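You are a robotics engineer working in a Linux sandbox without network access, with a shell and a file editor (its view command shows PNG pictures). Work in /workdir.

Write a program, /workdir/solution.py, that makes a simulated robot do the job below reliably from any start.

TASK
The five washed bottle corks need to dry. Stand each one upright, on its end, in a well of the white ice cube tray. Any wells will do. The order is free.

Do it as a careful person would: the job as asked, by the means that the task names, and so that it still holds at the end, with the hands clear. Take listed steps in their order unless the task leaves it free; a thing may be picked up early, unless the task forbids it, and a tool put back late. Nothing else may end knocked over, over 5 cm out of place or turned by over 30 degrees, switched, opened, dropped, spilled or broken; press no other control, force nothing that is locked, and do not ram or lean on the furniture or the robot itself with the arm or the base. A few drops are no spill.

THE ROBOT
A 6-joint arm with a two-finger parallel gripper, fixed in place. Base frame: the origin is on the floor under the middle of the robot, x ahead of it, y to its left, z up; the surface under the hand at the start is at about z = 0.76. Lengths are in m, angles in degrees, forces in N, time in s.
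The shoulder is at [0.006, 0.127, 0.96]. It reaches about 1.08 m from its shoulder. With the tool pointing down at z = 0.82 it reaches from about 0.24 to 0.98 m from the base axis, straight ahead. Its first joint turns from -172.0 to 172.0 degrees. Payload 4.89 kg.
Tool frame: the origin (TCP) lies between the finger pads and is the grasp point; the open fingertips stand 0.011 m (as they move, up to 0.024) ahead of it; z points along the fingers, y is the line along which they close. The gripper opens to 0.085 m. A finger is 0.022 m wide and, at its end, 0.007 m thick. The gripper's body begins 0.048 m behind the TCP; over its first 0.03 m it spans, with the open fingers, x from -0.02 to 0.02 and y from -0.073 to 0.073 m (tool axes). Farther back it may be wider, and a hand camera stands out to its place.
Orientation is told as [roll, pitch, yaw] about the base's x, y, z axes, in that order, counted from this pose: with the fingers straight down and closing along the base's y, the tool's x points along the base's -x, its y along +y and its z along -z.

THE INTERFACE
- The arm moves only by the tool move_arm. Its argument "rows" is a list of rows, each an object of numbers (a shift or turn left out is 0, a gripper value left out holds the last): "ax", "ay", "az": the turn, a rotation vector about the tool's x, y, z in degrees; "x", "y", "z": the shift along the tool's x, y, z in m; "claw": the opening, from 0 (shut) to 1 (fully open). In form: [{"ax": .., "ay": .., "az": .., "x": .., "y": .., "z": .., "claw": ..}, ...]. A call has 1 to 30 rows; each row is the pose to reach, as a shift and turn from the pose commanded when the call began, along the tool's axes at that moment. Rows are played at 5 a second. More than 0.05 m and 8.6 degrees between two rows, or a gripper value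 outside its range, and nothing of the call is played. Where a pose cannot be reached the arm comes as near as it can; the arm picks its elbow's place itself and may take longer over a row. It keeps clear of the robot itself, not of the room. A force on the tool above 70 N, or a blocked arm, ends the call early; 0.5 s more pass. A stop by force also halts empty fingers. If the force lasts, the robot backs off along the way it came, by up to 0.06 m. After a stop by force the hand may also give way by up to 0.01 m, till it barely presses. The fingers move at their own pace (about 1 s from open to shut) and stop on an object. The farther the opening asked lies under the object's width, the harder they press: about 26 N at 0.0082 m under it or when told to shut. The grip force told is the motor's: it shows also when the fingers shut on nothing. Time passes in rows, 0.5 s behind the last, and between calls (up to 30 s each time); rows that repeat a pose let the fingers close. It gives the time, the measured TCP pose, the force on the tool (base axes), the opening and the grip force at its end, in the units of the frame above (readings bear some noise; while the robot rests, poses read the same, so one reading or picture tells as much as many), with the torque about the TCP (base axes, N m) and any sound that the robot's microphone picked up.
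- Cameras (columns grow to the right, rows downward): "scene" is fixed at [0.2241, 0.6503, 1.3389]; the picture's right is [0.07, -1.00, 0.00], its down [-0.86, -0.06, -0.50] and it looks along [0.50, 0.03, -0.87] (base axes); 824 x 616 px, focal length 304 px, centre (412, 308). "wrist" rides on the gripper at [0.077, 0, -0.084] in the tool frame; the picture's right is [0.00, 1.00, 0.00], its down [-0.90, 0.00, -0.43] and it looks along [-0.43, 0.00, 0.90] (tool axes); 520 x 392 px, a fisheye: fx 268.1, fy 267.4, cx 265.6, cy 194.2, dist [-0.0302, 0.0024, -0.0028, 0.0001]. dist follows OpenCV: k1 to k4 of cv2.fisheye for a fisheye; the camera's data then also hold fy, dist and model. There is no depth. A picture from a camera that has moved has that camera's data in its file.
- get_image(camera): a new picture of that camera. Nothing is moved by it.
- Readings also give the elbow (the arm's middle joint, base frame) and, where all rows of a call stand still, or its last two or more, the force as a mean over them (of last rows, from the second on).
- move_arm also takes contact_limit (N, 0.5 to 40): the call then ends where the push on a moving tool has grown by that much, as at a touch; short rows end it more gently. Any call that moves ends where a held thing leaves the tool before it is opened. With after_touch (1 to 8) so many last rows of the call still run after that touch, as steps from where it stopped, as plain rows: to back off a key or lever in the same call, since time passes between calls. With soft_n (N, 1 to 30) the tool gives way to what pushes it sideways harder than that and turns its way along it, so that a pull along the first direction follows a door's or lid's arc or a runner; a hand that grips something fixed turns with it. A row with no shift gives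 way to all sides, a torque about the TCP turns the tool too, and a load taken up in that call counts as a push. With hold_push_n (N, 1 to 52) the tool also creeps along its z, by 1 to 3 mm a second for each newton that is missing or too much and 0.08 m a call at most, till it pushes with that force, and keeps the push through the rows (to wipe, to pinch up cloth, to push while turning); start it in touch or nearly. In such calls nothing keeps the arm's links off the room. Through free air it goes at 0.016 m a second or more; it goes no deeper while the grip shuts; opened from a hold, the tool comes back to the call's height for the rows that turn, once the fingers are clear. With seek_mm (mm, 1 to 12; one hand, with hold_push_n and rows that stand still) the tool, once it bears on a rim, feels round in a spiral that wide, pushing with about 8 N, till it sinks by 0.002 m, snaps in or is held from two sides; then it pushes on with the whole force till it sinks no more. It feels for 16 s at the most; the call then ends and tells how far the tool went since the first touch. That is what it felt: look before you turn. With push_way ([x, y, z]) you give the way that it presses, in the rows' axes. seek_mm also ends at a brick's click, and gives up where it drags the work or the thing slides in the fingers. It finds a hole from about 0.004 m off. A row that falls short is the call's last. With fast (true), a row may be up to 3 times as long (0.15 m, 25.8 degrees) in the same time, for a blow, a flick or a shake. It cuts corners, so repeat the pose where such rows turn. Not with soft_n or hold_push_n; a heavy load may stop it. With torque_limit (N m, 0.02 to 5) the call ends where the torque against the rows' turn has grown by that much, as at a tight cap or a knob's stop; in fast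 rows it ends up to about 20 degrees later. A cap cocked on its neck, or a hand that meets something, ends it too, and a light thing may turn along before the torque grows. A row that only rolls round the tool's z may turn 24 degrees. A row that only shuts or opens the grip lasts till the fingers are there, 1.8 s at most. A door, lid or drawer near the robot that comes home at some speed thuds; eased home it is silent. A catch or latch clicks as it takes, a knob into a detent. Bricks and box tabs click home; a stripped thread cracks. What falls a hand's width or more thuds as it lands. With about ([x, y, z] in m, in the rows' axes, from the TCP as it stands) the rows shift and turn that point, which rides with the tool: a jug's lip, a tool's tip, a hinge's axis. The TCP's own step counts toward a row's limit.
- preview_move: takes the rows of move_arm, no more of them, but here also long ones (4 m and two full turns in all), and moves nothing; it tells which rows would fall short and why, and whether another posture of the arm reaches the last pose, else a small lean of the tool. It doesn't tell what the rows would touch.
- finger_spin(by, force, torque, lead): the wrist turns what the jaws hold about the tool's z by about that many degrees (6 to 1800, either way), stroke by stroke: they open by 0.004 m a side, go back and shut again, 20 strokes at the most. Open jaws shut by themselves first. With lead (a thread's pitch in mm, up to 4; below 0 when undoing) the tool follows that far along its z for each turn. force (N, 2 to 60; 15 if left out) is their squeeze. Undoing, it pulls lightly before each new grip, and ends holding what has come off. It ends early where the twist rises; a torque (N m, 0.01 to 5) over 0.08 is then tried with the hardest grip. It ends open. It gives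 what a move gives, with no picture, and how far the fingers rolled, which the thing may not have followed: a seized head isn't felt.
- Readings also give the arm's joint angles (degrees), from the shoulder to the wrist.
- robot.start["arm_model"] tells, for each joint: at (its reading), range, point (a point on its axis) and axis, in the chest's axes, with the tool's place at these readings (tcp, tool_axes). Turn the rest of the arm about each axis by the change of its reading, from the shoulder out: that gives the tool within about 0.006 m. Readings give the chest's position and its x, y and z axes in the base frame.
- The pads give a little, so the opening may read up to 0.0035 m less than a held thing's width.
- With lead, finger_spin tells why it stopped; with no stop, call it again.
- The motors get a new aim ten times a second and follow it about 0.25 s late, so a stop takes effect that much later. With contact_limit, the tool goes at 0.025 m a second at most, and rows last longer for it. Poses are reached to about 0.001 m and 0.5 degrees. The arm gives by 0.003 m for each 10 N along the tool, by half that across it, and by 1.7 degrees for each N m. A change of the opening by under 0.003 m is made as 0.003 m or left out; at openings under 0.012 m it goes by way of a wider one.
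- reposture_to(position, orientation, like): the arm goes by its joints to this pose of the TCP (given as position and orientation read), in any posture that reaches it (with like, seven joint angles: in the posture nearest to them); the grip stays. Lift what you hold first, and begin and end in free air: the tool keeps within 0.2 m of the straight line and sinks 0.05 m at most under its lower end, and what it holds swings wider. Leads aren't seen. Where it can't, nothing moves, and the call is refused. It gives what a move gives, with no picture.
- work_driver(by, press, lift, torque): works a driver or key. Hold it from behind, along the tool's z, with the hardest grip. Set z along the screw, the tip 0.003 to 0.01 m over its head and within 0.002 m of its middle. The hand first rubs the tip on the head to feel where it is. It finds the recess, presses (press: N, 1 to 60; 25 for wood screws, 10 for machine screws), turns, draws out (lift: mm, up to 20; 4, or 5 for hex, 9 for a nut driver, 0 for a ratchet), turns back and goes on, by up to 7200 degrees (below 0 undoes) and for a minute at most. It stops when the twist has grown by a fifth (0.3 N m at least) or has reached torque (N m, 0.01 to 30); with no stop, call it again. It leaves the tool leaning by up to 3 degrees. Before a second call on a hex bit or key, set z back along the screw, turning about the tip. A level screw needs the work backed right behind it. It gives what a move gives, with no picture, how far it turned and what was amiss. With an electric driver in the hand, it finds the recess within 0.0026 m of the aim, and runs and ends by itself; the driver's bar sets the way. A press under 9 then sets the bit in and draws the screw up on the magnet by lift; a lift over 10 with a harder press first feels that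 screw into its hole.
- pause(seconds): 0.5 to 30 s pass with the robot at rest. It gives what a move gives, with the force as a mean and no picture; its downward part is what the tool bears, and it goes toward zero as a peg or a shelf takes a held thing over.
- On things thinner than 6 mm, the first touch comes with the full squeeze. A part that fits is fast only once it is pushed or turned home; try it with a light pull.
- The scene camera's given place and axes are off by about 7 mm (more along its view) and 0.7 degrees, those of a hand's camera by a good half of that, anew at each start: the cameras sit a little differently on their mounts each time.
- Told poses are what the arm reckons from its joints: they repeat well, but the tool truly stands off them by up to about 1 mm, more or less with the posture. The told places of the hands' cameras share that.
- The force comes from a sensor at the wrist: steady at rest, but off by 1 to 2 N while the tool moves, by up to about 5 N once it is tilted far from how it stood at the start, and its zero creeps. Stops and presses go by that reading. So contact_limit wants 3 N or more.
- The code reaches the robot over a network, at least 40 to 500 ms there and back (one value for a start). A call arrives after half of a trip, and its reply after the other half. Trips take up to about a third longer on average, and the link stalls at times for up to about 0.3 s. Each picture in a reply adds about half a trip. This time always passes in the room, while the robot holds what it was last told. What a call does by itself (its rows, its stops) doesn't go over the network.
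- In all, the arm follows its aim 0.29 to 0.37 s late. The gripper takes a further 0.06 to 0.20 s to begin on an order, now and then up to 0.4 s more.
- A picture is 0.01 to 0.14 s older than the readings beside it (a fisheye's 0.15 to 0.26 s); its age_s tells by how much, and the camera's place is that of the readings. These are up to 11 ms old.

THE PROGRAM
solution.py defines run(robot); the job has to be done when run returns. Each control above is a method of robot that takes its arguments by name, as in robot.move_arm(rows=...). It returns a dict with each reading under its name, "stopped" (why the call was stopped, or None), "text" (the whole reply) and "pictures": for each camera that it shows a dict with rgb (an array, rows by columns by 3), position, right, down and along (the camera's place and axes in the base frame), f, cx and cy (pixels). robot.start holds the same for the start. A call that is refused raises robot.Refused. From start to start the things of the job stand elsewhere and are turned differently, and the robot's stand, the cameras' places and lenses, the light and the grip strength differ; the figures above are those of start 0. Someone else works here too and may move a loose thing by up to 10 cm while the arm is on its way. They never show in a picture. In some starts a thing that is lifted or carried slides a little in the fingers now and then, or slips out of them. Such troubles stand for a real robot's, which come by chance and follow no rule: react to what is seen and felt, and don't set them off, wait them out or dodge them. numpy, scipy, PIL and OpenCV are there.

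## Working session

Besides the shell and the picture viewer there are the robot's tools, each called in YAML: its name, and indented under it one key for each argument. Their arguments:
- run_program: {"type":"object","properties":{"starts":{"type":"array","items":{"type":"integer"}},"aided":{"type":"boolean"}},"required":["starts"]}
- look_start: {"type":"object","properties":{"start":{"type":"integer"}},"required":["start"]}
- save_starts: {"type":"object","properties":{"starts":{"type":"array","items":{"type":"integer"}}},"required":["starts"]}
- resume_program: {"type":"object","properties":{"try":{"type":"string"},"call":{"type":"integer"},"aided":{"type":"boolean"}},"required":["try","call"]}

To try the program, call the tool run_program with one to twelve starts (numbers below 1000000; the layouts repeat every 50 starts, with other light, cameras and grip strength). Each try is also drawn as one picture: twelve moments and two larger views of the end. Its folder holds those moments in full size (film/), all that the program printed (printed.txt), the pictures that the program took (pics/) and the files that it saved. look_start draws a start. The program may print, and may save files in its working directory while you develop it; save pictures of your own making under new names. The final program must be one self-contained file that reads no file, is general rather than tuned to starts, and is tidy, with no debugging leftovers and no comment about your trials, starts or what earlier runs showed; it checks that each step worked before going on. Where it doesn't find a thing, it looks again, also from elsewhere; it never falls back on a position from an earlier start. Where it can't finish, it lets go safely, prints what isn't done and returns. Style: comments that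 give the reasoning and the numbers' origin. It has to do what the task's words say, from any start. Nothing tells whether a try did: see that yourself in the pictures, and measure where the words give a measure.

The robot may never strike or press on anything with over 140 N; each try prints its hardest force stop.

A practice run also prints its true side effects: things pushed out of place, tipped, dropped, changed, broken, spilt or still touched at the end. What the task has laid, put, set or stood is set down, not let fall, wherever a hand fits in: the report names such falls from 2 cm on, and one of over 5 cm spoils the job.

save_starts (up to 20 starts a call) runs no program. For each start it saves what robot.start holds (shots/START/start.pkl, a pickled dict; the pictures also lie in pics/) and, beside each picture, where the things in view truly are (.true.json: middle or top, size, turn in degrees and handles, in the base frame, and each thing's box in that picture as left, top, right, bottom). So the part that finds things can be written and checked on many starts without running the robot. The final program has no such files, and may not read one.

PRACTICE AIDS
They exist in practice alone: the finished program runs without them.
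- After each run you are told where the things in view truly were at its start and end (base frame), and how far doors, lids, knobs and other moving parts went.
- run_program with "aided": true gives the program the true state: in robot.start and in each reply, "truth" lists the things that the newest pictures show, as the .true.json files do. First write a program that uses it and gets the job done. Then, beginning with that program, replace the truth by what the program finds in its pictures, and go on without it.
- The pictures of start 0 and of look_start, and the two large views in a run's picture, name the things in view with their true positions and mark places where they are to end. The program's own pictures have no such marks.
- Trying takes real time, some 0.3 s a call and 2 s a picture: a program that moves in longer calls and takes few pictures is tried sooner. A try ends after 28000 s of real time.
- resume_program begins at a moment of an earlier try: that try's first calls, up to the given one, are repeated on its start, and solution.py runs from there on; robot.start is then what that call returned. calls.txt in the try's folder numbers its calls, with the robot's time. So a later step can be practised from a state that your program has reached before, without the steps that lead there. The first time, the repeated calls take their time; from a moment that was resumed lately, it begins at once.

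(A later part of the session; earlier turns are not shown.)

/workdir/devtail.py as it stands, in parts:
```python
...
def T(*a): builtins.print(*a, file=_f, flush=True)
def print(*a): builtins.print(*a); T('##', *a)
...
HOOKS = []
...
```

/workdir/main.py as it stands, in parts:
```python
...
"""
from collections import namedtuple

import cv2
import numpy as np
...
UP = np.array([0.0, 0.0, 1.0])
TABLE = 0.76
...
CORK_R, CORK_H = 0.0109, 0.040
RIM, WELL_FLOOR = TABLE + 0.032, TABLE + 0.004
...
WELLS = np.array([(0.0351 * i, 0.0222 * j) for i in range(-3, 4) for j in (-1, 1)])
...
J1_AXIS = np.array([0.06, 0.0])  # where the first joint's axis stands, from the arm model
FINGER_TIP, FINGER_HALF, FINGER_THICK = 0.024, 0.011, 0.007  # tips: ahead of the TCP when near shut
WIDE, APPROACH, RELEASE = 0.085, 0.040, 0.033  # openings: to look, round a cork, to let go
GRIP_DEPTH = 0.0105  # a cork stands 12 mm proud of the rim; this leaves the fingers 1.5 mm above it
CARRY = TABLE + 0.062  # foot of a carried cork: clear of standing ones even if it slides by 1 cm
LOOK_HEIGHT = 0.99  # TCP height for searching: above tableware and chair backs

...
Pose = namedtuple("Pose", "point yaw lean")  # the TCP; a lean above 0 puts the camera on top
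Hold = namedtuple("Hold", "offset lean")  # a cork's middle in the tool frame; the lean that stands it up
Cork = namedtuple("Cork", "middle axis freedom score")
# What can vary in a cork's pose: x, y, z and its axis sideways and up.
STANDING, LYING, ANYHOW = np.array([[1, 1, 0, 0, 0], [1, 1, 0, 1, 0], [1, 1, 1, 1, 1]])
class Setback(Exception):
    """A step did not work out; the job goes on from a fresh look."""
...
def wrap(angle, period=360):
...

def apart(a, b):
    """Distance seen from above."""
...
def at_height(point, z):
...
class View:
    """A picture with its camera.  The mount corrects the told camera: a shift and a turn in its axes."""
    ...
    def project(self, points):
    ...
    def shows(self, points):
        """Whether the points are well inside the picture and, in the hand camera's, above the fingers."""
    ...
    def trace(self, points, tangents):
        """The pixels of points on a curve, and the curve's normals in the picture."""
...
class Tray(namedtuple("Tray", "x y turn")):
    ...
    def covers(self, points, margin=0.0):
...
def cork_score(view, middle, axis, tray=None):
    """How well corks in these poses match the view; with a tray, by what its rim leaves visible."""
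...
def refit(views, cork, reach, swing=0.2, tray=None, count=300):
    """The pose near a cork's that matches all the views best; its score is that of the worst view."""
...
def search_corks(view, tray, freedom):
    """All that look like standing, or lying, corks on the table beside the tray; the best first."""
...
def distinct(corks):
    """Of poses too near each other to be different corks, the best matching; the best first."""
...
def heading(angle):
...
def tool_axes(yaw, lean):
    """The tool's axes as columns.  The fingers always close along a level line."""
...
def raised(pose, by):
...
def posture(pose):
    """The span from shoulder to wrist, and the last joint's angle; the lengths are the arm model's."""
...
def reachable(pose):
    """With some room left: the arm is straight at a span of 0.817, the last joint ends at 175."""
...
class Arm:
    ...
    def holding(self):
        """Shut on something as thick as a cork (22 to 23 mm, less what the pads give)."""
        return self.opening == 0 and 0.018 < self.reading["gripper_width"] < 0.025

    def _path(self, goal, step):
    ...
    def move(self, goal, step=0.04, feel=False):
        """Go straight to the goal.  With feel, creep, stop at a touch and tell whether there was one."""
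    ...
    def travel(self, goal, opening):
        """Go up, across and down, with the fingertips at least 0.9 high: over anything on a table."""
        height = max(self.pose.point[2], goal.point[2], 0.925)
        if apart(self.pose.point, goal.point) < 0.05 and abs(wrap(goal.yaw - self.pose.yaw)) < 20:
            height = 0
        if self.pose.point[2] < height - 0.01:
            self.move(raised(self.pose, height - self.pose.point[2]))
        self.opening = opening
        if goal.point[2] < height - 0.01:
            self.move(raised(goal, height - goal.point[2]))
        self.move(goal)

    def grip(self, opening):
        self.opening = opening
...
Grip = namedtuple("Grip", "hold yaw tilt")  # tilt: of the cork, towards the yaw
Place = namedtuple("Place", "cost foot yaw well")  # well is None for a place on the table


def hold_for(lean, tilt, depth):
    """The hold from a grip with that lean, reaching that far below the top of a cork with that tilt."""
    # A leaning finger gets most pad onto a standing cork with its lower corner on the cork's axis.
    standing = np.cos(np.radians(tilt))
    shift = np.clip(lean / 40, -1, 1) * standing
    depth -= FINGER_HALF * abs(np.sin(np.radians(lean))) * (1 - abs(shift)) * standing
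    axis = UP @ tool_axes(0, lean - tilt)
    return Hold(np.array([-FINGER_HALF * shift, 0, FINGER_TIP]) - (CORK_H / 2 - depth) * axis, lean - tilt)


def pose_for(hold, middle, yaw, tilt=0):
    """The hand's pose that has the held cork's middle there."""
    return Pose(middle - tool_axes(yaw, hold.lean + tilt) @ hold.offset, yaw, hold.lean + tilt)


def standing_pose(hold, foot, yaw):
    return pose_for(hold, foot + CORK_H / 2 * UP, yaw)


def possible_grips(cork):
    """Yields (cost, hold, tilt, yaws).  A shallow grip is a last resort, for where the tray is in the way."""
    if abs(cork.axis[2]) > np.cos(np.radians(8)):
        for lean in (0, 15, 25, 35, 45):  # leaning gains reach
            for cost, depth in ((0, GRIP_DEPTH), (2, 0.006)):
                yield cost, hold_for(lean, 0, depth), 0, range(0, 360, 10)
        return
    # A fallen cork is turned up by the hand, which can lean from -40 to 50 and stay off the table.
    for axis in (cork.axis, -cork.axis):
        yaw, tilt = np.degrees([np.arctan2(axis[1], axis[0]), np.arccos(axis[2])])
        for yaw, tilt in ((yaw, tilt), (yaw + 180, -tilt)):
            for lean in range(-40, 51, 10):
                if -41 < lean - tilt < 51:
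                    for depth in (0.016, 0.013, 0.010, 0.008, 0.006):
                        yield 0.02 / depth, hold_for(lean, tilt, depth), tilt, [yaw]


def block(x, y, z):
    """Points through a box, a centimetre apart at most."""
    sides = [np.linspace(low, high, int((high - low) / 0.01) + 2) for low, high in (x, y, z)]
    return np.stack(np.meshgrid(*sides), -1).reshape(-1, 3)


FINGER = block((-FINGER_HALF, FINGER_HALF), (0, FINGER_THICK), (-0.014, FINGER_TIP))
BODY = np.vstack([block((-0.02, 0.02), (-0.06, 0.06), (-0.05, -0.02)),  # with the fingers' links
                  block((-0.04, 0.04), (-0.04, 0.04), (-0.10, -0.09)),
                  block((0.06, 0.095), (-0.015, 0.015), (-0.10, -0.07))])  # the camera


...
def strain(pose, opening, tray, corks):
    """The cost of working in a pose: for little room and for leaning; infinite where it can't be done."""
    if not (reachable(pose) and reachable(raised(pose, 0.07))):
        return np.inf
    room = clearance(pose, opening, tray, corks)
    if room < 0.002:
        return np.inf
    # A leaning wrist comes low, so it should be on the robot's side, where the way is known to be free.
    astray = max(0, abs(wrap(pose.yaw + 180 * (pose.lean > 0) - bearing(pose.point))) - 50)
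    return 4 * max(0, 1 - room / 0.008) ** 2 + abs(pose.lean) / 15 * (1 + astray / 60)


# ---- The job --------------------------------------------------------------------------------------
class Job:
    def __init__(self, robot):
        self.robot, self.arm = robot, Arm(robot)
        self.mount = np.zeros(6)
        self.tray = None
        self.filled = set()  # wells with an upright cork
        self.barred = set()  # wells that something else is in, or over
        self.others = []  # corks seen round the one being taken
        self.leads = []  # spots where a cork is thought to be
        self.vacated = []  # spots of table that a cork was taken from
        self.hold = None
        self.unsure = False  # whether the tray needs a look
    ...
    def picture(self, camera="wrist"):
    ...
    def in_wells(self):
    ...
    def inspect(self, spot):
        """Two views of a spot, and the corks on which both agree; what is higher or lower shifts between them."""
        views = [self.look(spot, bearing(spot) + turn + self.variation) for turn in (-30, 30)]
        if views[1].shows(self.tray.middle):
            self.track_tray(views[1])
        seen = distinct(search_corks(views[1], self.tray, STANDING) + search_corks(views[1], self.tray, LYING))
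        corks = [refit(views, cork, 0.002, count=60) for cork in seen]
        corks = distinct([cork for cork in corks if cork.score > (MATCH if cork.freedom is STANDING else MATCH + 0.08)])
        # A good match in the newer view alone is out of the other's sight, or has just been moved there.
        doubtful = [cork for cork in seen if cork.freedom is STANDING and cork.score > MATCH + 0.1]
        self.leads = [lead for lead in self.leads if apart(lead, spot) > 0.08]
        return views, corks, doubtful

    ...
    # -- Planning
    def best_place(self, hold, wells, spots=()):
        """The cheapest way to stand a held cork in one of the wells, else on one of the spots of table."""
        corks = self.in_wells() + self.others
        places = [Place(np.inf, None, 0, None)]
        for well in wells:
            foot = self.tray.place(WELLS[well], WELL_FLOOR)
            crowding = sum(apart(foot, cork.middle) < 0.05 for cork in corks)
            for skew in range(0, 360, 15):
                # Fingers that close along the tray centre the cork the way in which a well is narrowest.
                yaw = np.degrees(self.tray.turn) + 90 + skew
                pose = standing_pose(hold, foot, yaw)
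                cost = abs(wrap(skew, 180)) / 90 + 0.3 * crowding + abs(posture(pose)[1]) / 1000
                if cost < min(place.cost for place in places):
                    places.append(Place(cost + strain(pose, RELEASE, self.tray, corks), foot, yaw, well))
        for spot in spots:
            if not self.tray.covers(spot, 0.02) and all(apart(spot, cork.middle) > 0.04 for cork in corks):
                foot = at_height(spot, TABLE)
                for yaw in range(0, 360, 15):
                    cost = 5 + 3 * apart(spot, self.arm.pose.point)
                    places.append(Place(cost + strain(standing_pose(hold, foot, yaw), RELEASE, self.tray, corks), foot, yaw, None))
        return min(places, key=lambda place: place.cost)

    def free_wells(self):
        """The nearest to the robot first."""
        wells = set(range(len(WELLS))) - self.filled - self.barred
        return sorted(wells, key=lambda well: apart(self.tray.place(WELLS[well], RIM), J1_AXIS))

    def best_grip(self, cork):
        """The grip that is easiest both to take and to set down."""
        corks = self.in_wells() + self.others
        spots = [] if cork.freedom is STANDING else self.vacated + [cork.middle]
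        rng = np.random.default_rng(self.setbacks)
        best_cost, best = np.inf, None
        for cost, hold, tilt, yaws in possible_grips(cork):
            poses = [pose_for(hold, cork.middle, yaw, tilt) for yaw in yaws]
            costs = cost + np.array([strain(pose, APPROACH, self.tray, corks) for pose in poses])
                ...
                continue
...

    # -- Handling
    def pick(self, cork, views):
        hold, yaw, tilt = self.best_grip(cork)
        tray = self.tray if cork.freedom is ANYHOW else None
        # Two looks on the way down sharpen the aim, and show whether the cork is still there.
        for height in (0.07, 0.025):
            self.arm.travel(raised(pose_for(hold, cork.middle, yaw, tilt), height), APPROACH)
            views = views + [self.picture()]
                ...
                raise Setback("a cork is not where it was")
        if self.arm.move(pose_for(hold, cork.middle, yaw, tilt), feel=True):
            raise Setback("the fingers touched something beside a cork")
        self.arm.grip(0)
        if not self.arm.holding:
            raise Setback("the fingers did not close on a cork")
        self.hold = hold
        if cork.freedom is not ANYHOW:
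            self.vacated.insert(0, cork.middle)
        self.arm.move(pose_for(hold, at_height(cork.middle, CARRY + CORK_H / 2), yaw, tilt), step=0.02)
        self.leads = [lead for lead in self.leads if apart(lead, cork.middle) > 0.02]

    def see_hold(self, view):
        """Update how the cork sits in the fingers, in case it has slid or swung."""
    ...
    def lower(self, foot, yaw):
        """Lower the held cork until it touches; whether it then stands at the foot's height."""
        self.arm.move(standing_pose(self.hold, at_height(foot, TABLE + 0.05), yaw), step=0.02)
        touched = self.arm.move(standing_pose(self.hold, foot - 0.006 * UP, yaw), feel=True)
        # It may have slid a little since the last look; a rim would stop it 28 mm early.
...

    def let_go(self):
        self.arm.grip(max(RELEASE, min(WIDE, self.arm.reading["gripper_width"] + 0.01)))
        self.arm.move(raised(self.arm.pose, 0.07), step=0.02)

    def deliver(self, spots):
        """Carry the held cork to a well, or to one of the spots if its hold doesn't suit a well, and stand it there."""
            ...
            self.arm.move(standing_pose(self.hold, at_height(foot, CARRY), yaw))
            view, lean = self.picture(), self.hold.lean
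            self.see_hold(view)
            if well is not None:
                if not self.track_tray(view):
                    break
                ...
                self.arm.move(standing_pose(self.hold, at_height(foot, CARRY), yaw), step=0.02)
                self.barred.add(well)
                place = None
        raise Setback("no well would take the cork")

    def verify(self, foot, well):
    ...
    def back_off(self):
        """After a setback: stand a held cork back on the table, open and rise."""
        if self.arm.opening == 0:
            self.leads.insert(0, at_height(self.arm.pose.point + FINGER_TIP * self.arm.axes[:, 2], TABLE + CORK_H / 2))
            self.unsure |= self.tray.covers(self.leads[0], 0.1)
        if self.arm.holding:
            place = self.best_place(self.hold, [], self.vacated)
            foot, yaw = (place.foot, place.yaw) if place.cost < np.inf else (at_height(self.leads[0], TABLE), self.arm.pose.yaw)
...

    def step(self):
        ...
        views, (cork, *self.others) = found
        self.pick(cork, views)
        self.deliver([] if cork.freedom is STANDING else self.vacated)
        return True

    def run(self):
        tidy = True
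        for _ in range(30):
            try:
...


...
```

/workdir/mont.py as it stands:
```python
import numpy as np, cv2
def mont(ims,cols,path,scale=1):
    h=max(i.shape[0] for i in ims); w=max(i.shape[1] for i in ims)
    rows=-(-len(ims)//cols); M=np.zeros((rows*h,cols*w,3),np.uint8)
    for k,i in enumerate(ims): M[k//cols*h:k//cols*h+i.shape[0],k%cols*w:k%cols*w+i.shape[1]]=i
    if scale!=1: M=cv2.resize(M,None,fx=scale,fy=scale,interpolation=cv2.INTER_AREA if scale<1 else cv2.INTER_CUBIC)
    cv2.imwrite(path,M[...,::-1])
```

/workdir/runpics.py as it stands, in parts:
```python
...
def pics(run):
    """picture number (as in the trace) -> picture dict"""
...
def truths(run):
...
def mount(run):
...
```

```bash
cd /workdir && cat devtail.py tr.sh runpics.py; ls; ls runs
```

```text
# ======== development harness ========
import builtins, traceback, time as _time
_f = open('trace.txt', 'w')
def T(*a): builtins.print(*a, file=_f, flush=True)
def print(*a): builtins.print(*a); T('##', *a)
def _s(x):
    if isinstance(x, View): return 'V%d' % x.picture.get('n', -1)
    if isinstance(x, Cork): return 'C(%s t%.0f %s %.2f)' % (_s(x.middle), np.degrees(np.arccos(min(1, abs(x.axis[2])))), 'SLA'[int(x.freedom.sum() > 2) + int(x.freedom.sum() > 3)], x.score)
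    if isinstance(x, np.ndarray): return '[' + ' '.join('%.4f' % v for v in x.ravel()[:6]) + ']'
    if isinstance(x, (list, tuple, set)): return '(' + ', '.join(_s(v) for v in x) + ')'
    if isinstance(x, float): return '%.3f' % x
    return str(x)
def _wrap(owner, name, args=True, extra=None):
    fn = owner[name] if isinstance(owner, dict) else getattr(owner, name)
    def g(*a, **k):
        t0 = _time.process_time(); r = fn(*a, **k)
        T(name, _s([x for x in a if not isinstance(x, (Job, Tray))]) if args else '', '->', _s(r), extra(*a) if extra else '', '%.1fs' % (_time.process_time() - t0))
        return r
    if isinstance(owner, dict): owner[name] = g
    else: setattr(owner, name, g)
for _n in ('inspect', 'best_grip', 'lower', 'verify'): _wrap(Job, _n)
_wrap(Job, 'calibrate', extra=lambda j, t: (_s(j.tray), _s(j.mount)))
_wrap(Job, 'track_tray', extra=lambda j, v: (_s(j.tray), '%.2f' % tray_score(v, j.tray)))
_wrap(Job, 'see_hold', extra=lambda j, v: _s(j.hold))
_wrap(Job, 'check_tray', extra=lambda j: j.filled)
_siw = standing_in_well
def standing_in_well(views, tray, well):
    r = _siw(views, tray, well); w = [a[well] - b for a, b in (warmth_of_wells(v, tray) for v in views)]
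    T('  well', well, _s(views), _s(r), np.round(w, 2), np.round([cork_score(v, r.middle, UP, tray) for v in views], 2))
    return r
_wrap(globals(), 'anyhow_at_well')
_rf = refit
def refit(views, cork, reach, **k):
    r = _rf(views, cork, reach, **k)
    if k.get('swing') == 0.05: T('  close', _s(views), _s(r), '%.2f' % cork_score(views[-1], r.middle, r.axis, k.get('tray')))
    return r
class _Proxy:
    def __init__(s, robot): s.r = robot; s.start = robot.start; s.Refused = robot.Refused; s.n = 0; s.known = ''; s.job = None; s.calls = 0
    def truth(s, r):
        if 'truth' in r:
            t = ' '.join('%s%s/%s' % (k['name'][0], k['centre'], k['tilt'] if k['name'] == 'cork' else k['yaw']) for k in r['truth']).replace(', ', ' ')
            if t != s.known: T('    TRUE', t)
            s.known = t
    def get_image(s, camera):
        r = s.r.get_image(camera=camera); s.n += 1; s.calls += 1; r['pictures'][camera]['n'] = s.n; T('  pic', s.n, camera); s.truth(r); return r
    def move_arm(s, **k):
        r = s.r.move_arm(**k); s.calls += 1
        T('  mv#%d' % s.calls, len(k['rows']), 't%.0f' % r['time'], r['position'], r['orientation'], 'j6', r['joint angles'][-1], 'w', r['gripper_width'], 'F', r['ft_force'] if 'contact_limit' in k else '', r['stopped'] or '',
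          [l for l in r['text'].split('\n') if 'short' in l or 'sound' in l or 'heard' in l] or '')
        return r
HOOKS = []
def run(robot):
    p = _Proxy(robot); j = p.job = Job(p)
    for h in HOOKS: h(p, j)
    try: j.run()
    except Exception: print(traceback.format_exc())
#!/bin/bash
grep -v -e TRUE -e '  pic' -e ' mv#' runs/$1/trace.txt | cut -c1-${2:-260} | sed 's/0\.\([0-9]\{3\}\)[0-9]/.\1/g'
import glob, json, re, numpy as np
from PIL import Image
def pics(run):
    """picture number (as in the trace) -> picture dict"""
    out={}
    fs=[f for f in sorted(glob.glob(f'runs/{run}/pics/*.png')) if '/000_' not in f]
    fs.sort(key=lambda f:int(f.split('/')[-1].split('_')[0]))
    for n,f in enumerate(fs,1):
        d=json.load(open(f[:-4]+'.json')); d['rgb']=np.array(Image.open(f).convert('RGB')); out[n]=d
    return out
def truths(run):
    out={};n=0;cur=None
    for l in open(f'runs/{run}/trace.txt'):
        if l.startswith('  pic'): n=int(l.split()[1]); out[n]=cur
        if 'TRUE' in l:
            cur=[(a,np.array(b.split(),float),float(c)) for a,b,c in re.findall(r'(\w)\[([^\]]*)\]/([-\d.]+)',l)]; out[n]=cur
    return out
def mount(run):
    for l in open(f'runs/{run}/trace.txt'):
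        if l.startswith('calibrate') and 'True' in l: return np.array(re.findall(r"'\[(.*?)\]'",l)[0].split(),float)
if __name__=='__main__':
    import sys; from mont import mont
    P=pics(sys.argv[1]); mont([P[int(n)]['rgb'] for n in sys.argv[2:]],3,'my/a.png')
aided.py
data.py
devtail.py
exp1.py
geo0.py
main.py
mont.py
my
p1.py
pics
runpics.py
runs
shots
solution.py
start0
t1.py
t2.py
t3.py
t4.py
tr.sh
u1.py
u2.py
u3.py
u4.py
u5.py
u6.py
u7.py
u8.py
u9.py
vis.py
003_start0
004_start0
005_start1
005_start2
005_start3
005_start4
005_start5
005_start7
006_start10
006_start11
006_start12
006_start13
006_start14
006_start15
006_start16
006_start17
006_start2
006_start6
006_start8
006_start9
007_start11
007_start12
007_start22
007_start29
007_start36
007_start6
008_start0
008_start29
009_start0
009_start29
010_start10
010_start17
010_start19
010_start25
010_start29
010_start34
010_start39
010_start7
011_start0
011_start10
011_start16
011_start17
011_start34
011_start39
011_start6
011_start7
```

```bash
cd /workdir && sed -i "s/k\['tilt'\] if k\['name'\] == 'cork' else k\['yaw'\]/k['tilt'] if k['name'] == 'cork' else k.get('yaw', 0)/" devtail.py && ./tr.sh 010_start39 200 | tail -30; cat > v1.py <<'E'
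from main import *
import runpics as rp
run='010_start39'
P=rp.pics(run); T=rp.truths(run); m=rp.mount(run)
print(T[42]); print(T[43])
import re
tr=[l for l in open(f'runs/{run}/trace.txt') if l.startswith('track_tray')][-1]; print(tr)
vs=[View(P[n],m) for n in (42,43)]
c=[t for t in T[43] if t[0]=='c' and t[2]>60][0]
for v in vs:
    print(v.project(c[1]), v.shows(c[1]), np.linalg.norm(v.origin-c[1]))
best=[]
for a in range(0,180,10):
    k=refit(vs,Cork(c[1],heading(a),LYING,0),0.003)
    best.append((k.score,a,k.middle,[cork_score(v,k.middle,k.axis) for v in vs]))
for b in sorted(best,key=lambda b:-b[0])[:3]: print(b)
E
python v1.py
```

```text
  File "solution.py", line 905, in run
    if self.setbacks > 12 or not self.step():
                                 ~~~~~~~~~^^
  File "solution.py", line 889, in step
    found = found or self.find_cork()
                     ~~~~~~~~~~~~~~^^
  File "solution.py", line 722, in find_cork
    views, corks, doubtful = self.inspect(spot)
                             ~~~~~~~~~~~~^^^^^^
  File "solution.py", line 936, in g
    t0 = _time.process_time(); r = fn(*a, **k)
                                   ~~^^^^^^^^^
  File "solution.py", line 697, in inspect
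    views = [self.look(spot, bearing(spot) + turn + self.variation) for turn in (-30, 30)]
             ~~~~~~~~~^^^^^^^^^^^^^^^^^^^^^^^^^^^^^^^^^^^^^^^^^^^^^
  File "solution.py", line 606, in look
    return self.picture()
           ~~~~~~~~~~~~^^
  File "solution.py", line 601, in picture
              ~~~~~~~~~~~~~~~~~~~~^^^^^^^^^^^^^^^
  File "solution.py", line 965, in get_image
                                                                                                                         ~~~~~~~^^^
  File "solution.py", line 961, in truth
    t = ' '.join('%s%s/%s' % (k['name'][0], k['centre'], k['tilt'] if k['name'] == 'cork' else k['yaw']) for k in r['truth']).replace(', ', ' ')
        ~~~~~~~~^^^^^^^^^^^^^^^^^^^^^^^^^^^^^^^^^^^^^^^^^^^^^^^^^^^^^^^^^^^^^^^^^^^^^^^^^^^^^^^^^^^^^^^^^^^^^^^^^^^^^^^^^^^^^
  File "solution.py", line 961, in <genexpr>
    t = ' '.join('%s%s/%s' % (k['name'][0], k['centre'], k['tilt'] if k['name'] == 'cork' else k['yaw']) for k in r['truth']).replace(', ', ' ')
                                                                                               ~^^^^^^^
KeyError: 'yaw'

[('c', array([0.838, 0.701, 0.771]), 90.0), ('i', array([0.615, 0.63 , 0.776]), -20.0), ('c', array([0.706, 0.571, 0.784]), 0.0), ('c', array([0.54 , 0.633, 0.784]), 0.0), ('c', array([0.589, 0.663, 0.784]), 0.0), ('c', array([0.525, 0.687, 0.784]), 0.0), ('c', array([0.773, 0.841, 0.789]), -127.0), ('r', array([0.5  , 0.9  , 0.812]), -90.0)]
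[('c', array([0.838, 0.701, 0.771]), 90.0), ('i', array([0.615, 0.63 , 0.776]), -20.0), ('c', array([0.706, 0.571, 0.784]), 0.0), ('c', array([0.54 , 0.633, 0.784]), 0.0), ('c', array([0.589, 0.663, 0.784]), 0.0), ('c', array([0.525, 0.687, 0.784]), 0.0), ('c', array([0.773, 0.841, 0.789]), -127.0)]
track_tray (V50) -> True ('(0.616, 0.629, 2.799)', '0.97') 0.2s

[333.30810177 153.03730674] True 0.3501407535636641
[289.7964786  131.65585065] True 0.35181982919692717
(np.float64(0.6305713906360022), 120, array([0.83555316, 0.69978365, 0.771     ]), [np.float64(0.691264848269382), np.float64(0.6305713906360022)])
(np.float64(0.6295023626254866), 130, array([0.83563049, 0.69982212, 0.771     ]), [np.float64(0.6920575244286318), np.float64(0.6295023626254866)])
(np.float64(0.6285746080971809), 100, array([0.83562187, 0.69983225, 0.771     ]), [np.float64(0.6927836594865708), np.float64(0.6285746080971809)])
```

```bash
cd /workdir && ls runs/010_start17 runs/011_start0; cat runs/010_start17/printed.txt | head -30; cat exp1.py; ./tr.sh 010_start17 220 | sed -n 1,200p | grep -n -A25 Setback | head -70
```

```text
runs/010_start17:
calls.txt
film
film.png
pics
printed.txt
solution.py
trace.txt

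runs/011_start0:
calls.txt
film
film.png
pics
printed.txt
solution.py
Setback: the cork slipped out of the fingers.
All five corks stand upright in wells of the tray.

def run(robot):
    a = Arm(robot); out = []
    T0 = [k for k in robot.start['truth'] if k['name'] == 'cork']
    def corks(): return [k for k in a.reading['truth'] if k['name'] == 'cork']
    for n in range(12):
        robot.get_image(camera='scene') if n and out[-1].endswith('X') else None
        K = [np.array(k['centre']) for k in corks() if k['tilt'] % 180 < 5 and abs(k['centre'][2] - .78) < .002 and apart(np.array(k['centre']), J1_AXIS) < .86]
        if not K: break
        k = K[n % len(K)]; depth = (.028, .028, .0105)[n % 3]; h = hold_for(0, 0, depth); yaw = bearing(k); tag = 'D' if depth > .02 else 's'
        try:
            a.travel(raised(pose_for(h, k, yaw), .06), .04)
            k = min((np.array(q['centre']) for q in corks()), key=lambda q: apart(q, k))
            a.move(raised(pose_for(h, k, yaw), .06)); a.move(pose_for(h, k, yaw), step=.01); a.grip(0)
            if not a.holding: a.grip(.04); out.append('miss'); continue
            def rel():
                q = min((np.array(q['centre']) for q in corks()), key=lambda q: np.linalg.norm(q - a.pose.point)); return (a.pose.point[2] - q[2]) * 1e3
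            r0 = rel(); up = raised(pose_for(h, k, yaw), .062)
            for g in (up, up._replace(point=up.point - .15 * heading(yaw)), up):
                a.move(g, step=.02); tag += ' %.0f' % (rel() - r0)
            a.move(raised(pose_for(h, k, yaw), -.003), feel=True); a.grip(.04)
        except Setback as e:
            tag += ' X'; a.grip(.04)
        out.append(tag)
    print(' | '.join(out))
33:## Setback: the cork slipped out of the fingers.
34-track_tray (V31) -> True ('(0.906, -0.260, 0.874)', '0.98') 0.2s
35-  well 0 (V30, V31) C([.855 -.354 .784] t0 S 0.75) [0.32 0.33] [0.75 0.79]
36-  well 3 (V30, V31) C([.843 -.297 .784] t0 S 0.79) [0.39 0.44] [0.79 0.85]
37-  well 4 (V30, V31) C([.899 -.300 .784] t0 S 0.79) [0.36 0.44] [0.79 0.88]
38-check_tray () -> ((V30, V31), ()) {np.int64(0), np.int64(3), np.int64(4)} 0.3s
39-inspect ([.827 -.204 .780]) -> ((V32, V33), (C([.786 -.085 .780] t0 S 0.81), C([.730 -.137 .770] t90 L 0.78)), (C([.786 -.086 .780] t0 S 0.82)))  1.4s
40-inspect ([.786 -.086 .780]) -> ((V34, V35), (C([.787 -.085 .780] t0 S 0.75), C([.729 -.137 .770] t90 L 0.74)), (C([.786 -.086 .780] t0 S 0.82)))  1.6s
41-best_grip (C([.787 -.085 .780] t0 S 0.75)) -> (([-.000 .000 .033], 0), 310, 0)  0.1s
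42-  close (V34, V35, V36) C([.785 -.086 .780] t0 S 0.73) 0.85
43-  close (V35, V36, V37) C([.786 -.085 .780] t0 S 0.81) 0.81
44-see_hold (V38) -> None ([-.000 .000 .033], 0) 0.0s
45-track_tray (V38) -> True ('(0.905, -0.260, 0.874)', '0.98') 0.2s
46-lower ([.888 -.245 .764], 320.098) -> True  0.0s
47-  well 7 (V39) C([.887 -.243 .784] t0 S 0.88) [0.42] [0.88]
48-verify ([.888 -.245 .764], 7) -> None  0.0s
49-inspect ([.729 -.137 .770]) -> ((V40, V41), (C([.730 -.136 .770] t90 L 0.78)), ())  1.5s
50-best_grip (C([.730 -.136 .770] t90 L 0.78)) -> (([.002 .000 .027], -40.000), 141.843, 90.000)  0.8s
51-  close (V40, V41, V42) C([.729 -.137 .770] t90 L 0.76) 0.76
52-  close (V41, V42, V43) C([.729 -.137 .770] t90 L 0.77) 0.83
53-see_hold (V44) -> None ([.002 .000 .026], -39.698) 0.0s
54-lower ([.696 -.114 .760], 0) -> True  0.0s
55-verify ([.696 -.114 .760], None) -> None  0.0s
56-inspect ([.696 -.114 .780]) -> ((V45, V46), (C([.697 -.114 .780] t0 S 0.76)), (C([.697 -.116 .780] t0 S 0.80)))  1.7s
57-best_grip (C([.697 -.114 .780] t0 S 0.76)) -> (([-.000 .000 .033], 0), 310, 0)  0.1s
58-  close (V45, V46, V47) C([.697 -.114 .780] t0 S 0.74) 0.88
```

```bash
cd /workdir && nproc && cat > v2.py <<'E'
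from main import *
import main, runpics as rp, re, sys, glob, pickle
from multiprocessing import Pool
def do(run):
    P=rp.pics(run); T=rp.truths(run); m=rp.mount(run); out=[]; tray=None
    for l in open(f'runs/{run}/trace.txt'):
        if l.startswith(('track_tray','calibrate')) and 'True' in l:
            tray=Tray(*map(float,re.findall(r"'\((.*?)\)'",l)[0].split(',')))
        if l.startswith('inspect'):
            ns=[int(n) for n in re.findall(r'V(\d+)',l)[:2]]
            vs=[View(P[n],m) for n in ns]
            seen=[c for v in vs for c in search_corks(v,tray,LYING)]
            cs=distinct([refit(vs,c,0.002,count=60) for c in seen])
            for c in cs:
                tr=[t for t in T[ns[1]] if t[0]=='c']
                near=min(tr,key=lambda t:apart(t[1],c.middle)) if tr else None
                d=apart(near[1],c.middle) if near else 9
                lab='L' if d<0.008 and 60<near[2]<120 else 's' if d<0.03 else 'F'
                out.append((run,ns,lab,c.middle,[float(cork_score(v,c.middle,c.axis)) for v in vs],[bool(v.shows(c.middle)) for v in vs]))
    return out
if __name__=='__main__':
    runs=[r.split('/')[-1] for a in sys.argv[1:] for r in sorted(glob.glob(f'runs/{a}'))]
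    R=sum(Pool(4).map(do,runs),[])
    for lab in 'LsF':
        X=sorted([r for r in R if r[2]==lab],key=lambda r:min(r[4])*(1 if lab=='L' else -1))
        print(lab,len(X))
        for r in X[:14]: print('  ',r[0],r[1],np.round(r[3],3),np.round(r[4],2),r[5])
E
time python v2.py '010_*' '009_*'
```

```text
2
L 18
   010_start39 [49, 50] [0.838 0.704 0.771] [0.57 0.71] [False, True]
   010_start39 [55, 56] [0.838 0.701 0.771] [0.67 0.6 ] [True, True]
   010_start39 [42, 43] [0.836 0.7   0.771] [0.69 0.63] [True, True]
   010_start34 [55, 56] [0.933 0.417 0.771] [0.71 0.86] [True, True]
   010_start34 [63, 64] [0.932 0.417 0.771] [0.72 0.85] [True, True]
   010_start34 [57, 58] [0.932 0.416 0.771] [0.82 0.73] [True, True]
   010_start39 [53, 54] [0.834 0.7   0.771] [0.73 0.82] [True, True]
   010_start17 [34, 35] [ 0.729 -0.137  0.771] [0.75 0.8 ] [True, True]
   010_start34 [61, 62] [0.932 0.417 0.771] [0.75 0.8 ] [True, True]
   010_start34 [45, 46] [0.932 0.417 0.771] [0.76 0.84] [True, True]
   010_start34 [47, 48] [0.932 0.417 0.771] [0.78 0.9 ] [True, True]
   010_start17 [40, 41] [ 0.73  -0.137  0.771] [0.79 0.8 ] [True, True]
   010_start17 [32, 33] [ 0.73  -0.137  0.771] [0.8  0.79] [True, True]
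   010_start34 [43, 44] [0.932 0.418 0.771] [0.79 0.85] [True, True]
s 115
   010_start19 [14, 15] [0.291 0.726 0.771] [0.63 0.67] [False, False]
   010_start17 [14, 15] [ 0.79  -0.079  0.771] [0.55 0.62] [True, False]
   009_start0 [42, 43] [0.532 0.592 0.771] [0.63 0.51] [False, True]
   010_start34 [12, 13] [0.733 0.381 0.771] [0.5  0.51] [False, True]
   010_start34 [8, 9] [0.735 0.384 0.771] [0.5  0.56] [False, True]
   010_start17 [45, 46] [ 0.674 -0.094  0.771] [0.5  0.51] [True, True]
   010_start25 [8, 9] [0.669 0.298 0.771] [0.49 0.62] [False, True]
   010_start19 [8, 9] [0.293 0.723 0.771] [0.48 0.56] [True, False]
   009_start29 [24, 25] [0.672 0.585 0.771] [0.47 0.53] [True, False]
   010_start39 [53, 54] [0.773 0.837 0.771] [0.46 0.5 ] [False, True]
   010_start17 [20, 21] [ 0.533 -0.235  0.771] [0.46 0.53] [True, True]
   010_start19 [8, 9] [0.432 0.519 0.771] [0.47 0.46] [True, True]
   010_start39 [29, 30] [0.859 0.681 0.771] [0.55 0.46] [True, False]
   010_start34 [39, 40] [0.83  0.753 0.771] [0.46 0.53] [False, True]
F 2753
   009_start29 [46, 47] [-0.111  0.751  0.771] [0.71 0.81] [False, True]
   010_start25 [20, 21] [0.674 0.293 0.771] [0.59 0.69] [True, True]
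   009_start0 [42, 43] [0.665 0.34  0.771] [0.63 0.57] [False, True]
   009_start29 [48, 49] [0.101 0.292 0.771] [0.66 0.56] [True, True]
   009_start0 [55, 56] [0.89  0.341 0.771] [0.58 0.56] [False, True]
   009_start0 [55, 56] [0.936 0.336 0.771] [0.56 0.57] [False, True]
   010_start10 [15, 16] [0.693 0.24  0.771] [0.56 0.55] [False, True]
   010_start25 [26, 27] [0.677 0.294 0.771] [0.54 0.61] [True, True]
   010_start17 [34, 35] [0.891 0.121 0.771] [0.54 0.55] [True, False]
   010_start39 [51, 52] [0.327 0.301 0.771] [0.54 0.54] [True, False]
   010_start17 [20, 21] [ 0.474 -0.293  0.771] [0.53 0.54] [True, True]
   010_start7 [8, 9] [0.163 0.48  0.771] [0.53 0.56] [False, True]
   009_start29 [46, 47] [-0.085  0.712  0.771] [0.62 0.53] [False, True]
   009_start29 [46, 47] [0.075 0.741 0.771] [0.59 0.53] [True, True]
real	2m34.351s
user	4m30.898s
sys	0m22.525s
```

```bash
cd /workdir && cat > v3.py <<'E'
from main import *
import runpics as rp
from mont import mont
L=[('010_start25',(20,21),(0.674,0.293)),('009_start29',(46,47),(-0.111,0.751)),('010_start19',(14,15),(0.291,0.726)),('009_start29',(48,49),(0.101,0.292)),('010_start39',(55,56),(0.838,0.701)),('010_start39',(42,43),(0.838,0.701)),('009_start0',(42,43),(0.665,0.34)),('010_start10',(15,16),(0.693,0.24))]
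ims=[]
for run,ns,p in L:
    P=rp.pics(run); m=rp.mount(run)
    for n in ns:
        v=View(P[n],m); c=v.project(np.array([*p,0.771]))
        ims.append(cv2.resize(cv2.getRectSubPix(P[n]['rgb'],(80,80),tuple(map(float,c))),(240,240),interpolation=cv2.INTER_CUBIC))
mont(ims,4,'my/a.png')
E
python v3.py
```

```text
(no output)
```

View /workdir/my/a.png

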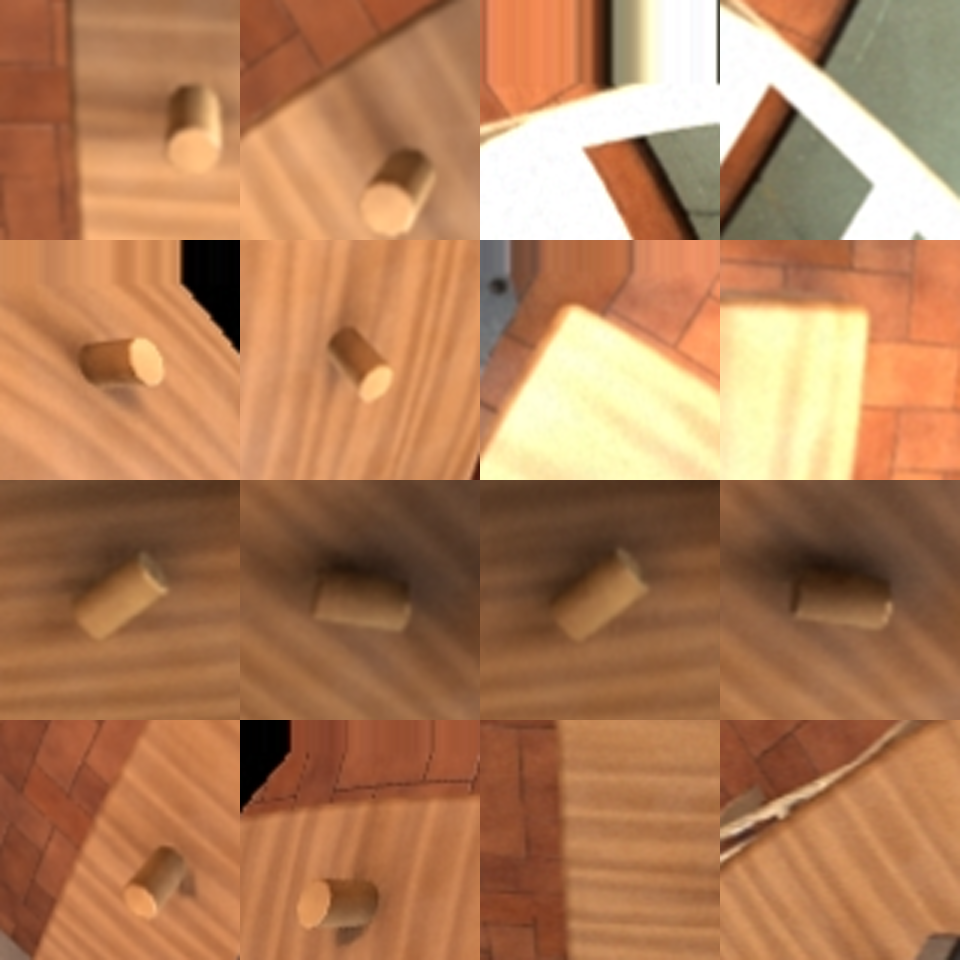

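```bash
cd /workdir && cp main.py my/main_v1.py && python - <<'E'
s=open('main.py').read()
def rep(a,b,n=1):
    global s
    assert s.count(a)==n,(a,s.count(a))
    s=s.replace(a,b)

rep('''WIDE, APPROACH, RELEASE = 0.085, 0.040, 0.033  # openings: to look, round a cork, to let go
''','''WIDE = 0.085
APPROACH, RELEASE = 0.018, 0.011  # opening beyond a cork's width: to get round it, and to let it go
''')
rep('''CARRY = TABLE + 0.062  # foot of a carried cork: clear of standing ones even if it slides by 1 cm
''','''CARRY = TABLE + 0.049  # foot of a carried cork: just above standing ones, so that a slip falls little
''')
rep('''Hold = namedtuple("Hold", "offset lean")  # a cork's middle in the tool frame; the lean that stands it up
''','')
rep('''        """Shut on something as thick as a cork (22 to 23 mm, less what the pads give)."""
        return self.opening == 0 and 0.018 < self.reading["gripper_width"] < 0.025
''','''        return self.opening == 0 and self.reading["gripper_width"] > CORK_R
''')
rep('''        """Go up, across and down, with the fingertips at least 0.9 high: over anything on a table."""''',
'''        """Go up, across and down.  Tableware is lower than 0.88; below that the fingertips feel their way."""''')
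rep('''            self.move(raised(goal, height - goal.point[2]))
        self.move(goal)
''','''            self.move(raised(goal, height - goal.point[2]))
        if self.move(goal, feel=goal.point[2] < 0.89):
            raise Setback("the hand touched something on its way down")
''')
rep('''Place = namedtuple("Place", "cost foot yaw well")  # well is None for a place on the table

''','''Place = namedtuple("Place", "cost foot yaw well")  # well is None for a place on the table


class Hold(namedtuple("Hold", "offset lean lying", defaults=[None])):
    """A cork's middle in the tool frame, and the hand's lean for putting it down.

    The cork then stands, unless lying tells the angle from the hand's yaw to its axis."""

    @property
    def width(self):
        return CORK_H if self.lying == 90 else 2 * CORK_R

    def resting(self, foot, yaw):
        """The held cork, put down on that spot."""
        if self.lying is None:
            return Cork(foot + CORK_H / 2 * UP, UP, STANDING, 1)
        return Cork(foot + CORK_R * UP, heading(yaw + self.lying), LYING, 1)

''')
rep('''def standing_pose(hold, foot, yaw):
    return pose_for(hold, foot + CORK_H / 2 * UP, yaw)


def possible_grips(cork):
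    """Yields (cost, hold, tilt, yaws).  A shallow grip is a last resort, for where the tray is in the way."""
''','''def resting_pose(hold, foot, yaw):
    return pose_for(hold, hold.resting(foot, yaw).middle, yaw)


def standing_grips(cork):
    """Yields (cost, hold, tilt, yaws) of the grips from which the cork can be stood on its end.

    A shallow grip is a last resort, for where the tray is in the way."""
''')
rep('''                        yield 0.02 / depth, hold_for(lean, tilt, depth), tilt, [yaw]

''','''                        yield 0.02 / depth, hold_for(lean, tilt, depth), tilt, [yaw]


def lying_grips(cork):
    """The same for grips, by the flanks or by the ends, that only serve to lay a lying cork elsewhere."""
    if abs(cork.axis[2]) < np.sin(np.radians(12)):
        yaw = np.degrees(np.arctan2(cork.axis[1], cork.axis[0]))
        for lying, lean, shift in product((0, 90), (0, -20, 20, -40, 45), (0, -0.007, 0.007)):
            # The fingers' lowest corners stay 2.5 mm above what the cork lies on.
            tip = np.array([shift, 0, 0.0025 + FINGER_HALF * abs(np.sin(np.radians(lean))) - CORK_R])
            hold = Hold([0, 0, FINGER_TIP] - tip @ tool_axes(0, lean), lean, lying)
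            yield 100 * abs(shift), hold, 0, [yaw - lying, yaw - lying + 180]

''')
rep('''from collections import namedtuple
''','''from collections import namedtuple
from itertools import product
''')
rep('''    if not (reachable(pose) and reachable(raised(pose, 0.07))):''','''    if not (reachable(pose) and reachable(raised(pose, 0.05))):''')
rep('''    return 4 * max(0, 1 - room / 0.008) ** 2 + abs(pose.lean) / 15 * (1 + astray / 60)

''','''    return 4 * max(0, 1 - room / 0.008) ** 2 + abs(pose.lean) / 15 * (1 + astray / 60)


def strain_to_stand(cork, tray, corks):
    """The cost of the easiest grip from which the cork can be stood up."""
    return min(cost + strain(pose_for(hold, cork.middle, yaw, tilt), hold.width + APPROACH, tray, corks)
               for cost, hold, tilt, yaws in standing_grips(cork) for yaw in yaws)


def passed_over(start, end, corks):
    """How many of the corks the straight way from start to end leads over."""
    way = np.linspace(start, end, 60)
    return sum(apart(way, cork.middle).min() < 0.028 for cork in corks)

''')
a=s.index('    def best_place(self'); b=s.index('    def free_wells(self)')
s=s[:a]+'''    def best_place(self, hold, wells, spots):
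        """The cheapest way to stand a held cork in one of the wells, else to put it on one of the spots of table."""
        corks, start = self.in_wells() + self.others, self.arm.pose.point
        options = []
        for well in wells if hold.lying is None else []:
            foot = self.tray.place(WELLS[well], WELL_FLOOR)
            cost = 0.3 * sum(apart(foot, cork.middle) < 0.05 for cork in corks) + passed_over(start, foot, corks)
            # Fingers that close along the tray centre the cork the way in which a well is narrowest.
            options += [Place(cost + abs(wrap(skew, 180)) / 90, foot, np.degrees(self.tray.turn) + 90 + skew, well)
                        for skew in range(0, 360, 15)]
        for spot in spots:
            cost = 6 + 3 * apart(spot, start) + passed_over(start, spot, corks)
            options += [Place(cost, at_height(spot, TABLE), yaw, None) for yaw in range(0, 360, 20)]
        best = Place(np.inf, None, 0, None)
        for place in sorted(options, key=lambda place: place.cost):
            if place.cost >= best.cost:
                break
            pose = resting_pose(hold, place.foot, place.yaw)
            cost = place.cost + strain(pose, hold.width + RELEASE, self.tray, corks) + abs(posture(pose)[1]) / 1000
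            if hold.lying is not None and cost < best.cost:
                cost += strain_to_stand(hold.resting(place.foot, place.yaw), self.tray, corks)
            if cost < best.cost:
                best = place._replace(cost=cost)
        return best

    def bare_spots(self, near):
        """Free spots near a point and within easy reach.  Between places where the job's things stood is table."""
        known = self.vacated + self.leads + [near, self.tray.middle]
        spots = [a + share * (b - a) for a, b, share in product(known, known, (0, 0.25, 0.5))]
        taken, kept = [cork.middle for cork in self.others], []
        for spot in sorted(spots, key=lambda spot: apart(spot, near) + 3 * max(0, apart(spot, J1_AXIS) - 0.85)):
            if not self.tray.covers(spot, 0.04) and all(apart(spot, other) > 0.05 for other in taken + kept):
                kept.append(spot)
        return kept[:6]

'''+s[b:]
a=s.index('    def best_grip(self'); b=s.index('    # -- Handling')
s=s[:a]+'''    def best_grip(self, cork, grips, spots):
        """Of the grips, the easiest both to take and to set down; None if none will do."""
        corks = self.in_wells() + self.others
        rng = np.random.default_rng(self.setbacks)
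        best_cost, best = np.inf, None
        for cost, hold, tilt, yaws in grips:
            poses = [pose_for(hold, cork.middle, yaw, tilt) for yaw in yaws]
            costs = cost + np.array([strain(pose, hold.width + APPROACH, self.tray, corks) for pose in poses])
            if costs.min() >= best_cost:
                continue
            place = self.best_place(hold, self.free_wells(), spots)
            if place.cost == np.inf:
                continue
            # Turning little on the way keeps the carry short; after setbacks, other sides get a chance.
            roll = posture(resting_pose(hold, place.foot, place.yaw))[1]
            costs += [place.cost + abs(posture(pose)[1] - roll) / 360 for pose in poses]
            costs += 0.2 * min(self.setbacks, 3) * rng.random(len(poses))
            if costs.min() < best_cost:
                best_cost, best = costs.min(), Grip(hold, yaws[costs.argmin()], tilt)
        return best

'''+s[b:]
rep('''    def pick(self, cork, views):
        hold, yaw, tilt = self.best_grip(cork)
''','''    def pick(self, cork, views, spots):
        grip = self.best_grip(cork, standing_grips(cork), spots) or self.best_grip(cork, lying_grips(cork), spots)
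        if not grip:
            raise Setback("the hand cannot get at a cork")
        hold, yaw, tilt = grip
''')
rep('''yaw, tilt), height), APPROACH)''','''yaw, tilt), height), hold.width + APPROACH)''')
rep('''        if self.arm.move(pose_for(hold, cork.middle, yaw, tilt), feel=True):
            raise Setback("the fingers touched something beside a cork")
        self.arm.grip(0)
        if not self.arm.holding:
            raise Setback("the fingers did not close on a cork")
        self.hold = hold
        if cork.freedom is not ANYHOW:
            self.vacated.insert(0, cork.middle)
        self.arm.move(pose_for(hold, at_height(cork.middle, CARRY + CORK_H / 2), yaw, tilt), step=0.02)
''','''        pose = pose_for(hold, cork.middle, yaw, tilt)
        if self.arm.move(pose, feel=True) and self.arm.pose.point[2] > pose.point[2] + 0.002:
            raise Setback("the fingers touched something beside a cork")
        self.arm.grip(0)
        # The pads give by up to 3.5 mm.
        if not -0.0045 < self.arm.reading["gripper_width"] - hold.width < 0.003:
            self.arm.grip(hold.width + APPROACH)
            raise Setback("the fingers did not close on a cork")
        self.hold = hold
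        if cork.freedom is not ANYHOW:
            self.vacated.append(cork.middle)
        lifted = hold.resting(at_height(cork.middle, CARRY), yaw).middle
        self.arm.move(pose_for(hold, lifted, yaw, tilt), step=0.02)
''')
rep('''        """Lower the held cork until it touches; whether it then stands at the foot's height."""
        self.arm.move(standing_pose(self.hold, at_height(foot, TABLE + 0.05), yaw), step=0.02)
''','''        """Lower the held cork until it touches; whether it then rests at the foot's height."""
        self.arm.move(standing_pose(self.hold, at_height(foot, CARRY), yaw), step=0.02)
''')
rep('''        self.arm.grip(max(RELEASE, min(WIDE, self.arm.reading["gripper_width"] + 0.01)))
''','''        if self.arm.opening == 0:
            self.arm.grip(max(self.arm.reading["gripper_width"], 2 * CORK_R) + RELEASE)
''')
rep('''            view, lean = self.picture(), self.hold.lean
            self.see_hold(view)
''','''            view, lean = self.picture(), self.hold.lean
            if self.hold.lying is None:
                self.see_hold(view)
''')
rep('''                self.barred.add(well)
                place = None
''','''                self.barred.add(well)
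                spots = [spot for spot in spots if apart(spot, foot) > 0.01]
                place = None
''')
rep('''self.best_place(self.hold, [], self.vacated)''','''self.best_place(self.hold, [], self.bare_spots(self.leads[0]))''')
rep('''        self.pick(cork, views)
        self.deliver([] if cork.freedom is STANDING else self.vacated)
''','''        spots = [] if cork.freedom is STANDING else self.bare_spots(cork.middle)
        self.pick(cork, views, spots)
        self.deliver(spots)
''')
s=s.replace('standing_pose(','resting_pose(')
rep('''        seen = distinct(search_corks(views[1], self.tray, STANDING) + search_corks(views[1], self.tray, LYING))
''','''        seen = distinct(search_corks(views[1], self.tray, STANDING))
        seen += [cork for view in views for cork in search_corks(view, self.tray, LYING)]
''')
rep('for _ in range(30):','for _ in range(40):')
open('main.py','w').write(s)
E
cat > hook_lay.py <<'E'

def lay_all(p, j):
    """Practice only: lay every cork on its side before the job begins."""
    a = j.arm; rng = np.random.default_rng(int(1e4 * abs(p.start['position'][0])))
    def corks(): return [k for k in a.reading['truth'] if k['name'] == 'cork']
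    K = [np.array(k['centre']) for k in corks()]
    tr = [k for k in p.start['truth'] if 'tray' in k['name']][0]
    tray = Tray(*tr['centre'][:2], np.radians(tr['yaw']))
    for i, k in enumerate(K):
        others = [Cork(q, UP, STANDING, 1) for q in K if q is not k]
        for _ in range(200):
            yaw = rng.uniform(0, 360); l0 = rng.choice([0, -25, 25]); h = hold_for(l0, 0, .012); tilt = rng.choice([-45, 45])
            if -41 < l0 + tilt < 51 and all(strain(q, .04, tray, others) < 9 for q in (pose_for(h, k, yaw), pose_for(h, k + .004 * UP, yaw, tilt))): break
        else: continue
        try:
            a.travel(raised(pose_for(h, k, yaw), .1), .04)
            k = min((np.array(q['centre']) for q in corks()), key=lambda q: apart(q, k))
            a.move(raised(pose_for(h, k, yaw), .06)); a.move(pose_for(h, k, yaw), step=.01); a.grip(0)
            a.move(pose_for(h, k + .005 * UP, yaw)); a.move(pose_for(h, k + .004 * UP, yaw, tilt))
        except Setback as e: T('lay', e)
        a.grip(.04); j.leads.append(k); j.vacated.append(k)
        try: a.move(raised(a.pose, .1))
        except Setback as e: T('lay', e)
    T('laid', corks())
HOOKS.append(lay_all)
E
sed -i "s/_wrap(Job, 'see_hold', extra=lambda j, v: _s(j.hold))/_wrap(Job, 'see_hold', extra=lambda j, v: _s(j.hold))/; s/\[x for x in a if not isinstance(x, (Job, Tray))\]/[x for x in a if not isinstance(x, (Job, Tray)) and not hasattr(x, 'send')][:2 if name != 'best_grip' else 1]/" devtail.py
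cat main.py devtail.py hook_lay.py > solution.py; python -c "import ast;ast.parse(open('solution.py').read())"; python - <<'E'
import json,glob
print(open(glob.glob('/workdir/shots/0/pics/*scene*.true.json')[0]).read()[:700])
E
```

```text
{"time_s": 0.0, "things": [{"name": "cork", "centre": [0.791, 0.547, 0.78], "size": [0.023, 0.022, 0.04], "yaw": -138.0, "tilt": 0, "foot_top_z": [0.76, 0.8], "box": [463, 222, 474, 239]}, {"name": "ice cube tray", "centre": [0.284, 0.653, 0.776], "size": [0.27, 0.105, 0.032], "yaw": -36.0, "tilt": 0, "foot_top_z": [0.76, 0.792], "box": [337, 368, 482, 543]}, {"name": "cork", "centre": [0.49, 0.6, 0.78], "size": [0.023, 0.022, 0.04], "yaw": 62.0, "tilt": 0, "foot_top_z": [0.76, 0.8], "box": [441, 328, 453, 346]}, {"name": "cork", "centre": [0.665, 0.375, 0.78], "size": [0.023, 0.022, 0.04], "yaw": -6.0, "tilt": 0, "foot_top_z": [0.76, 0.8], "box": [537, 265, 553, 283]}, {"name": "cork", "cen
```

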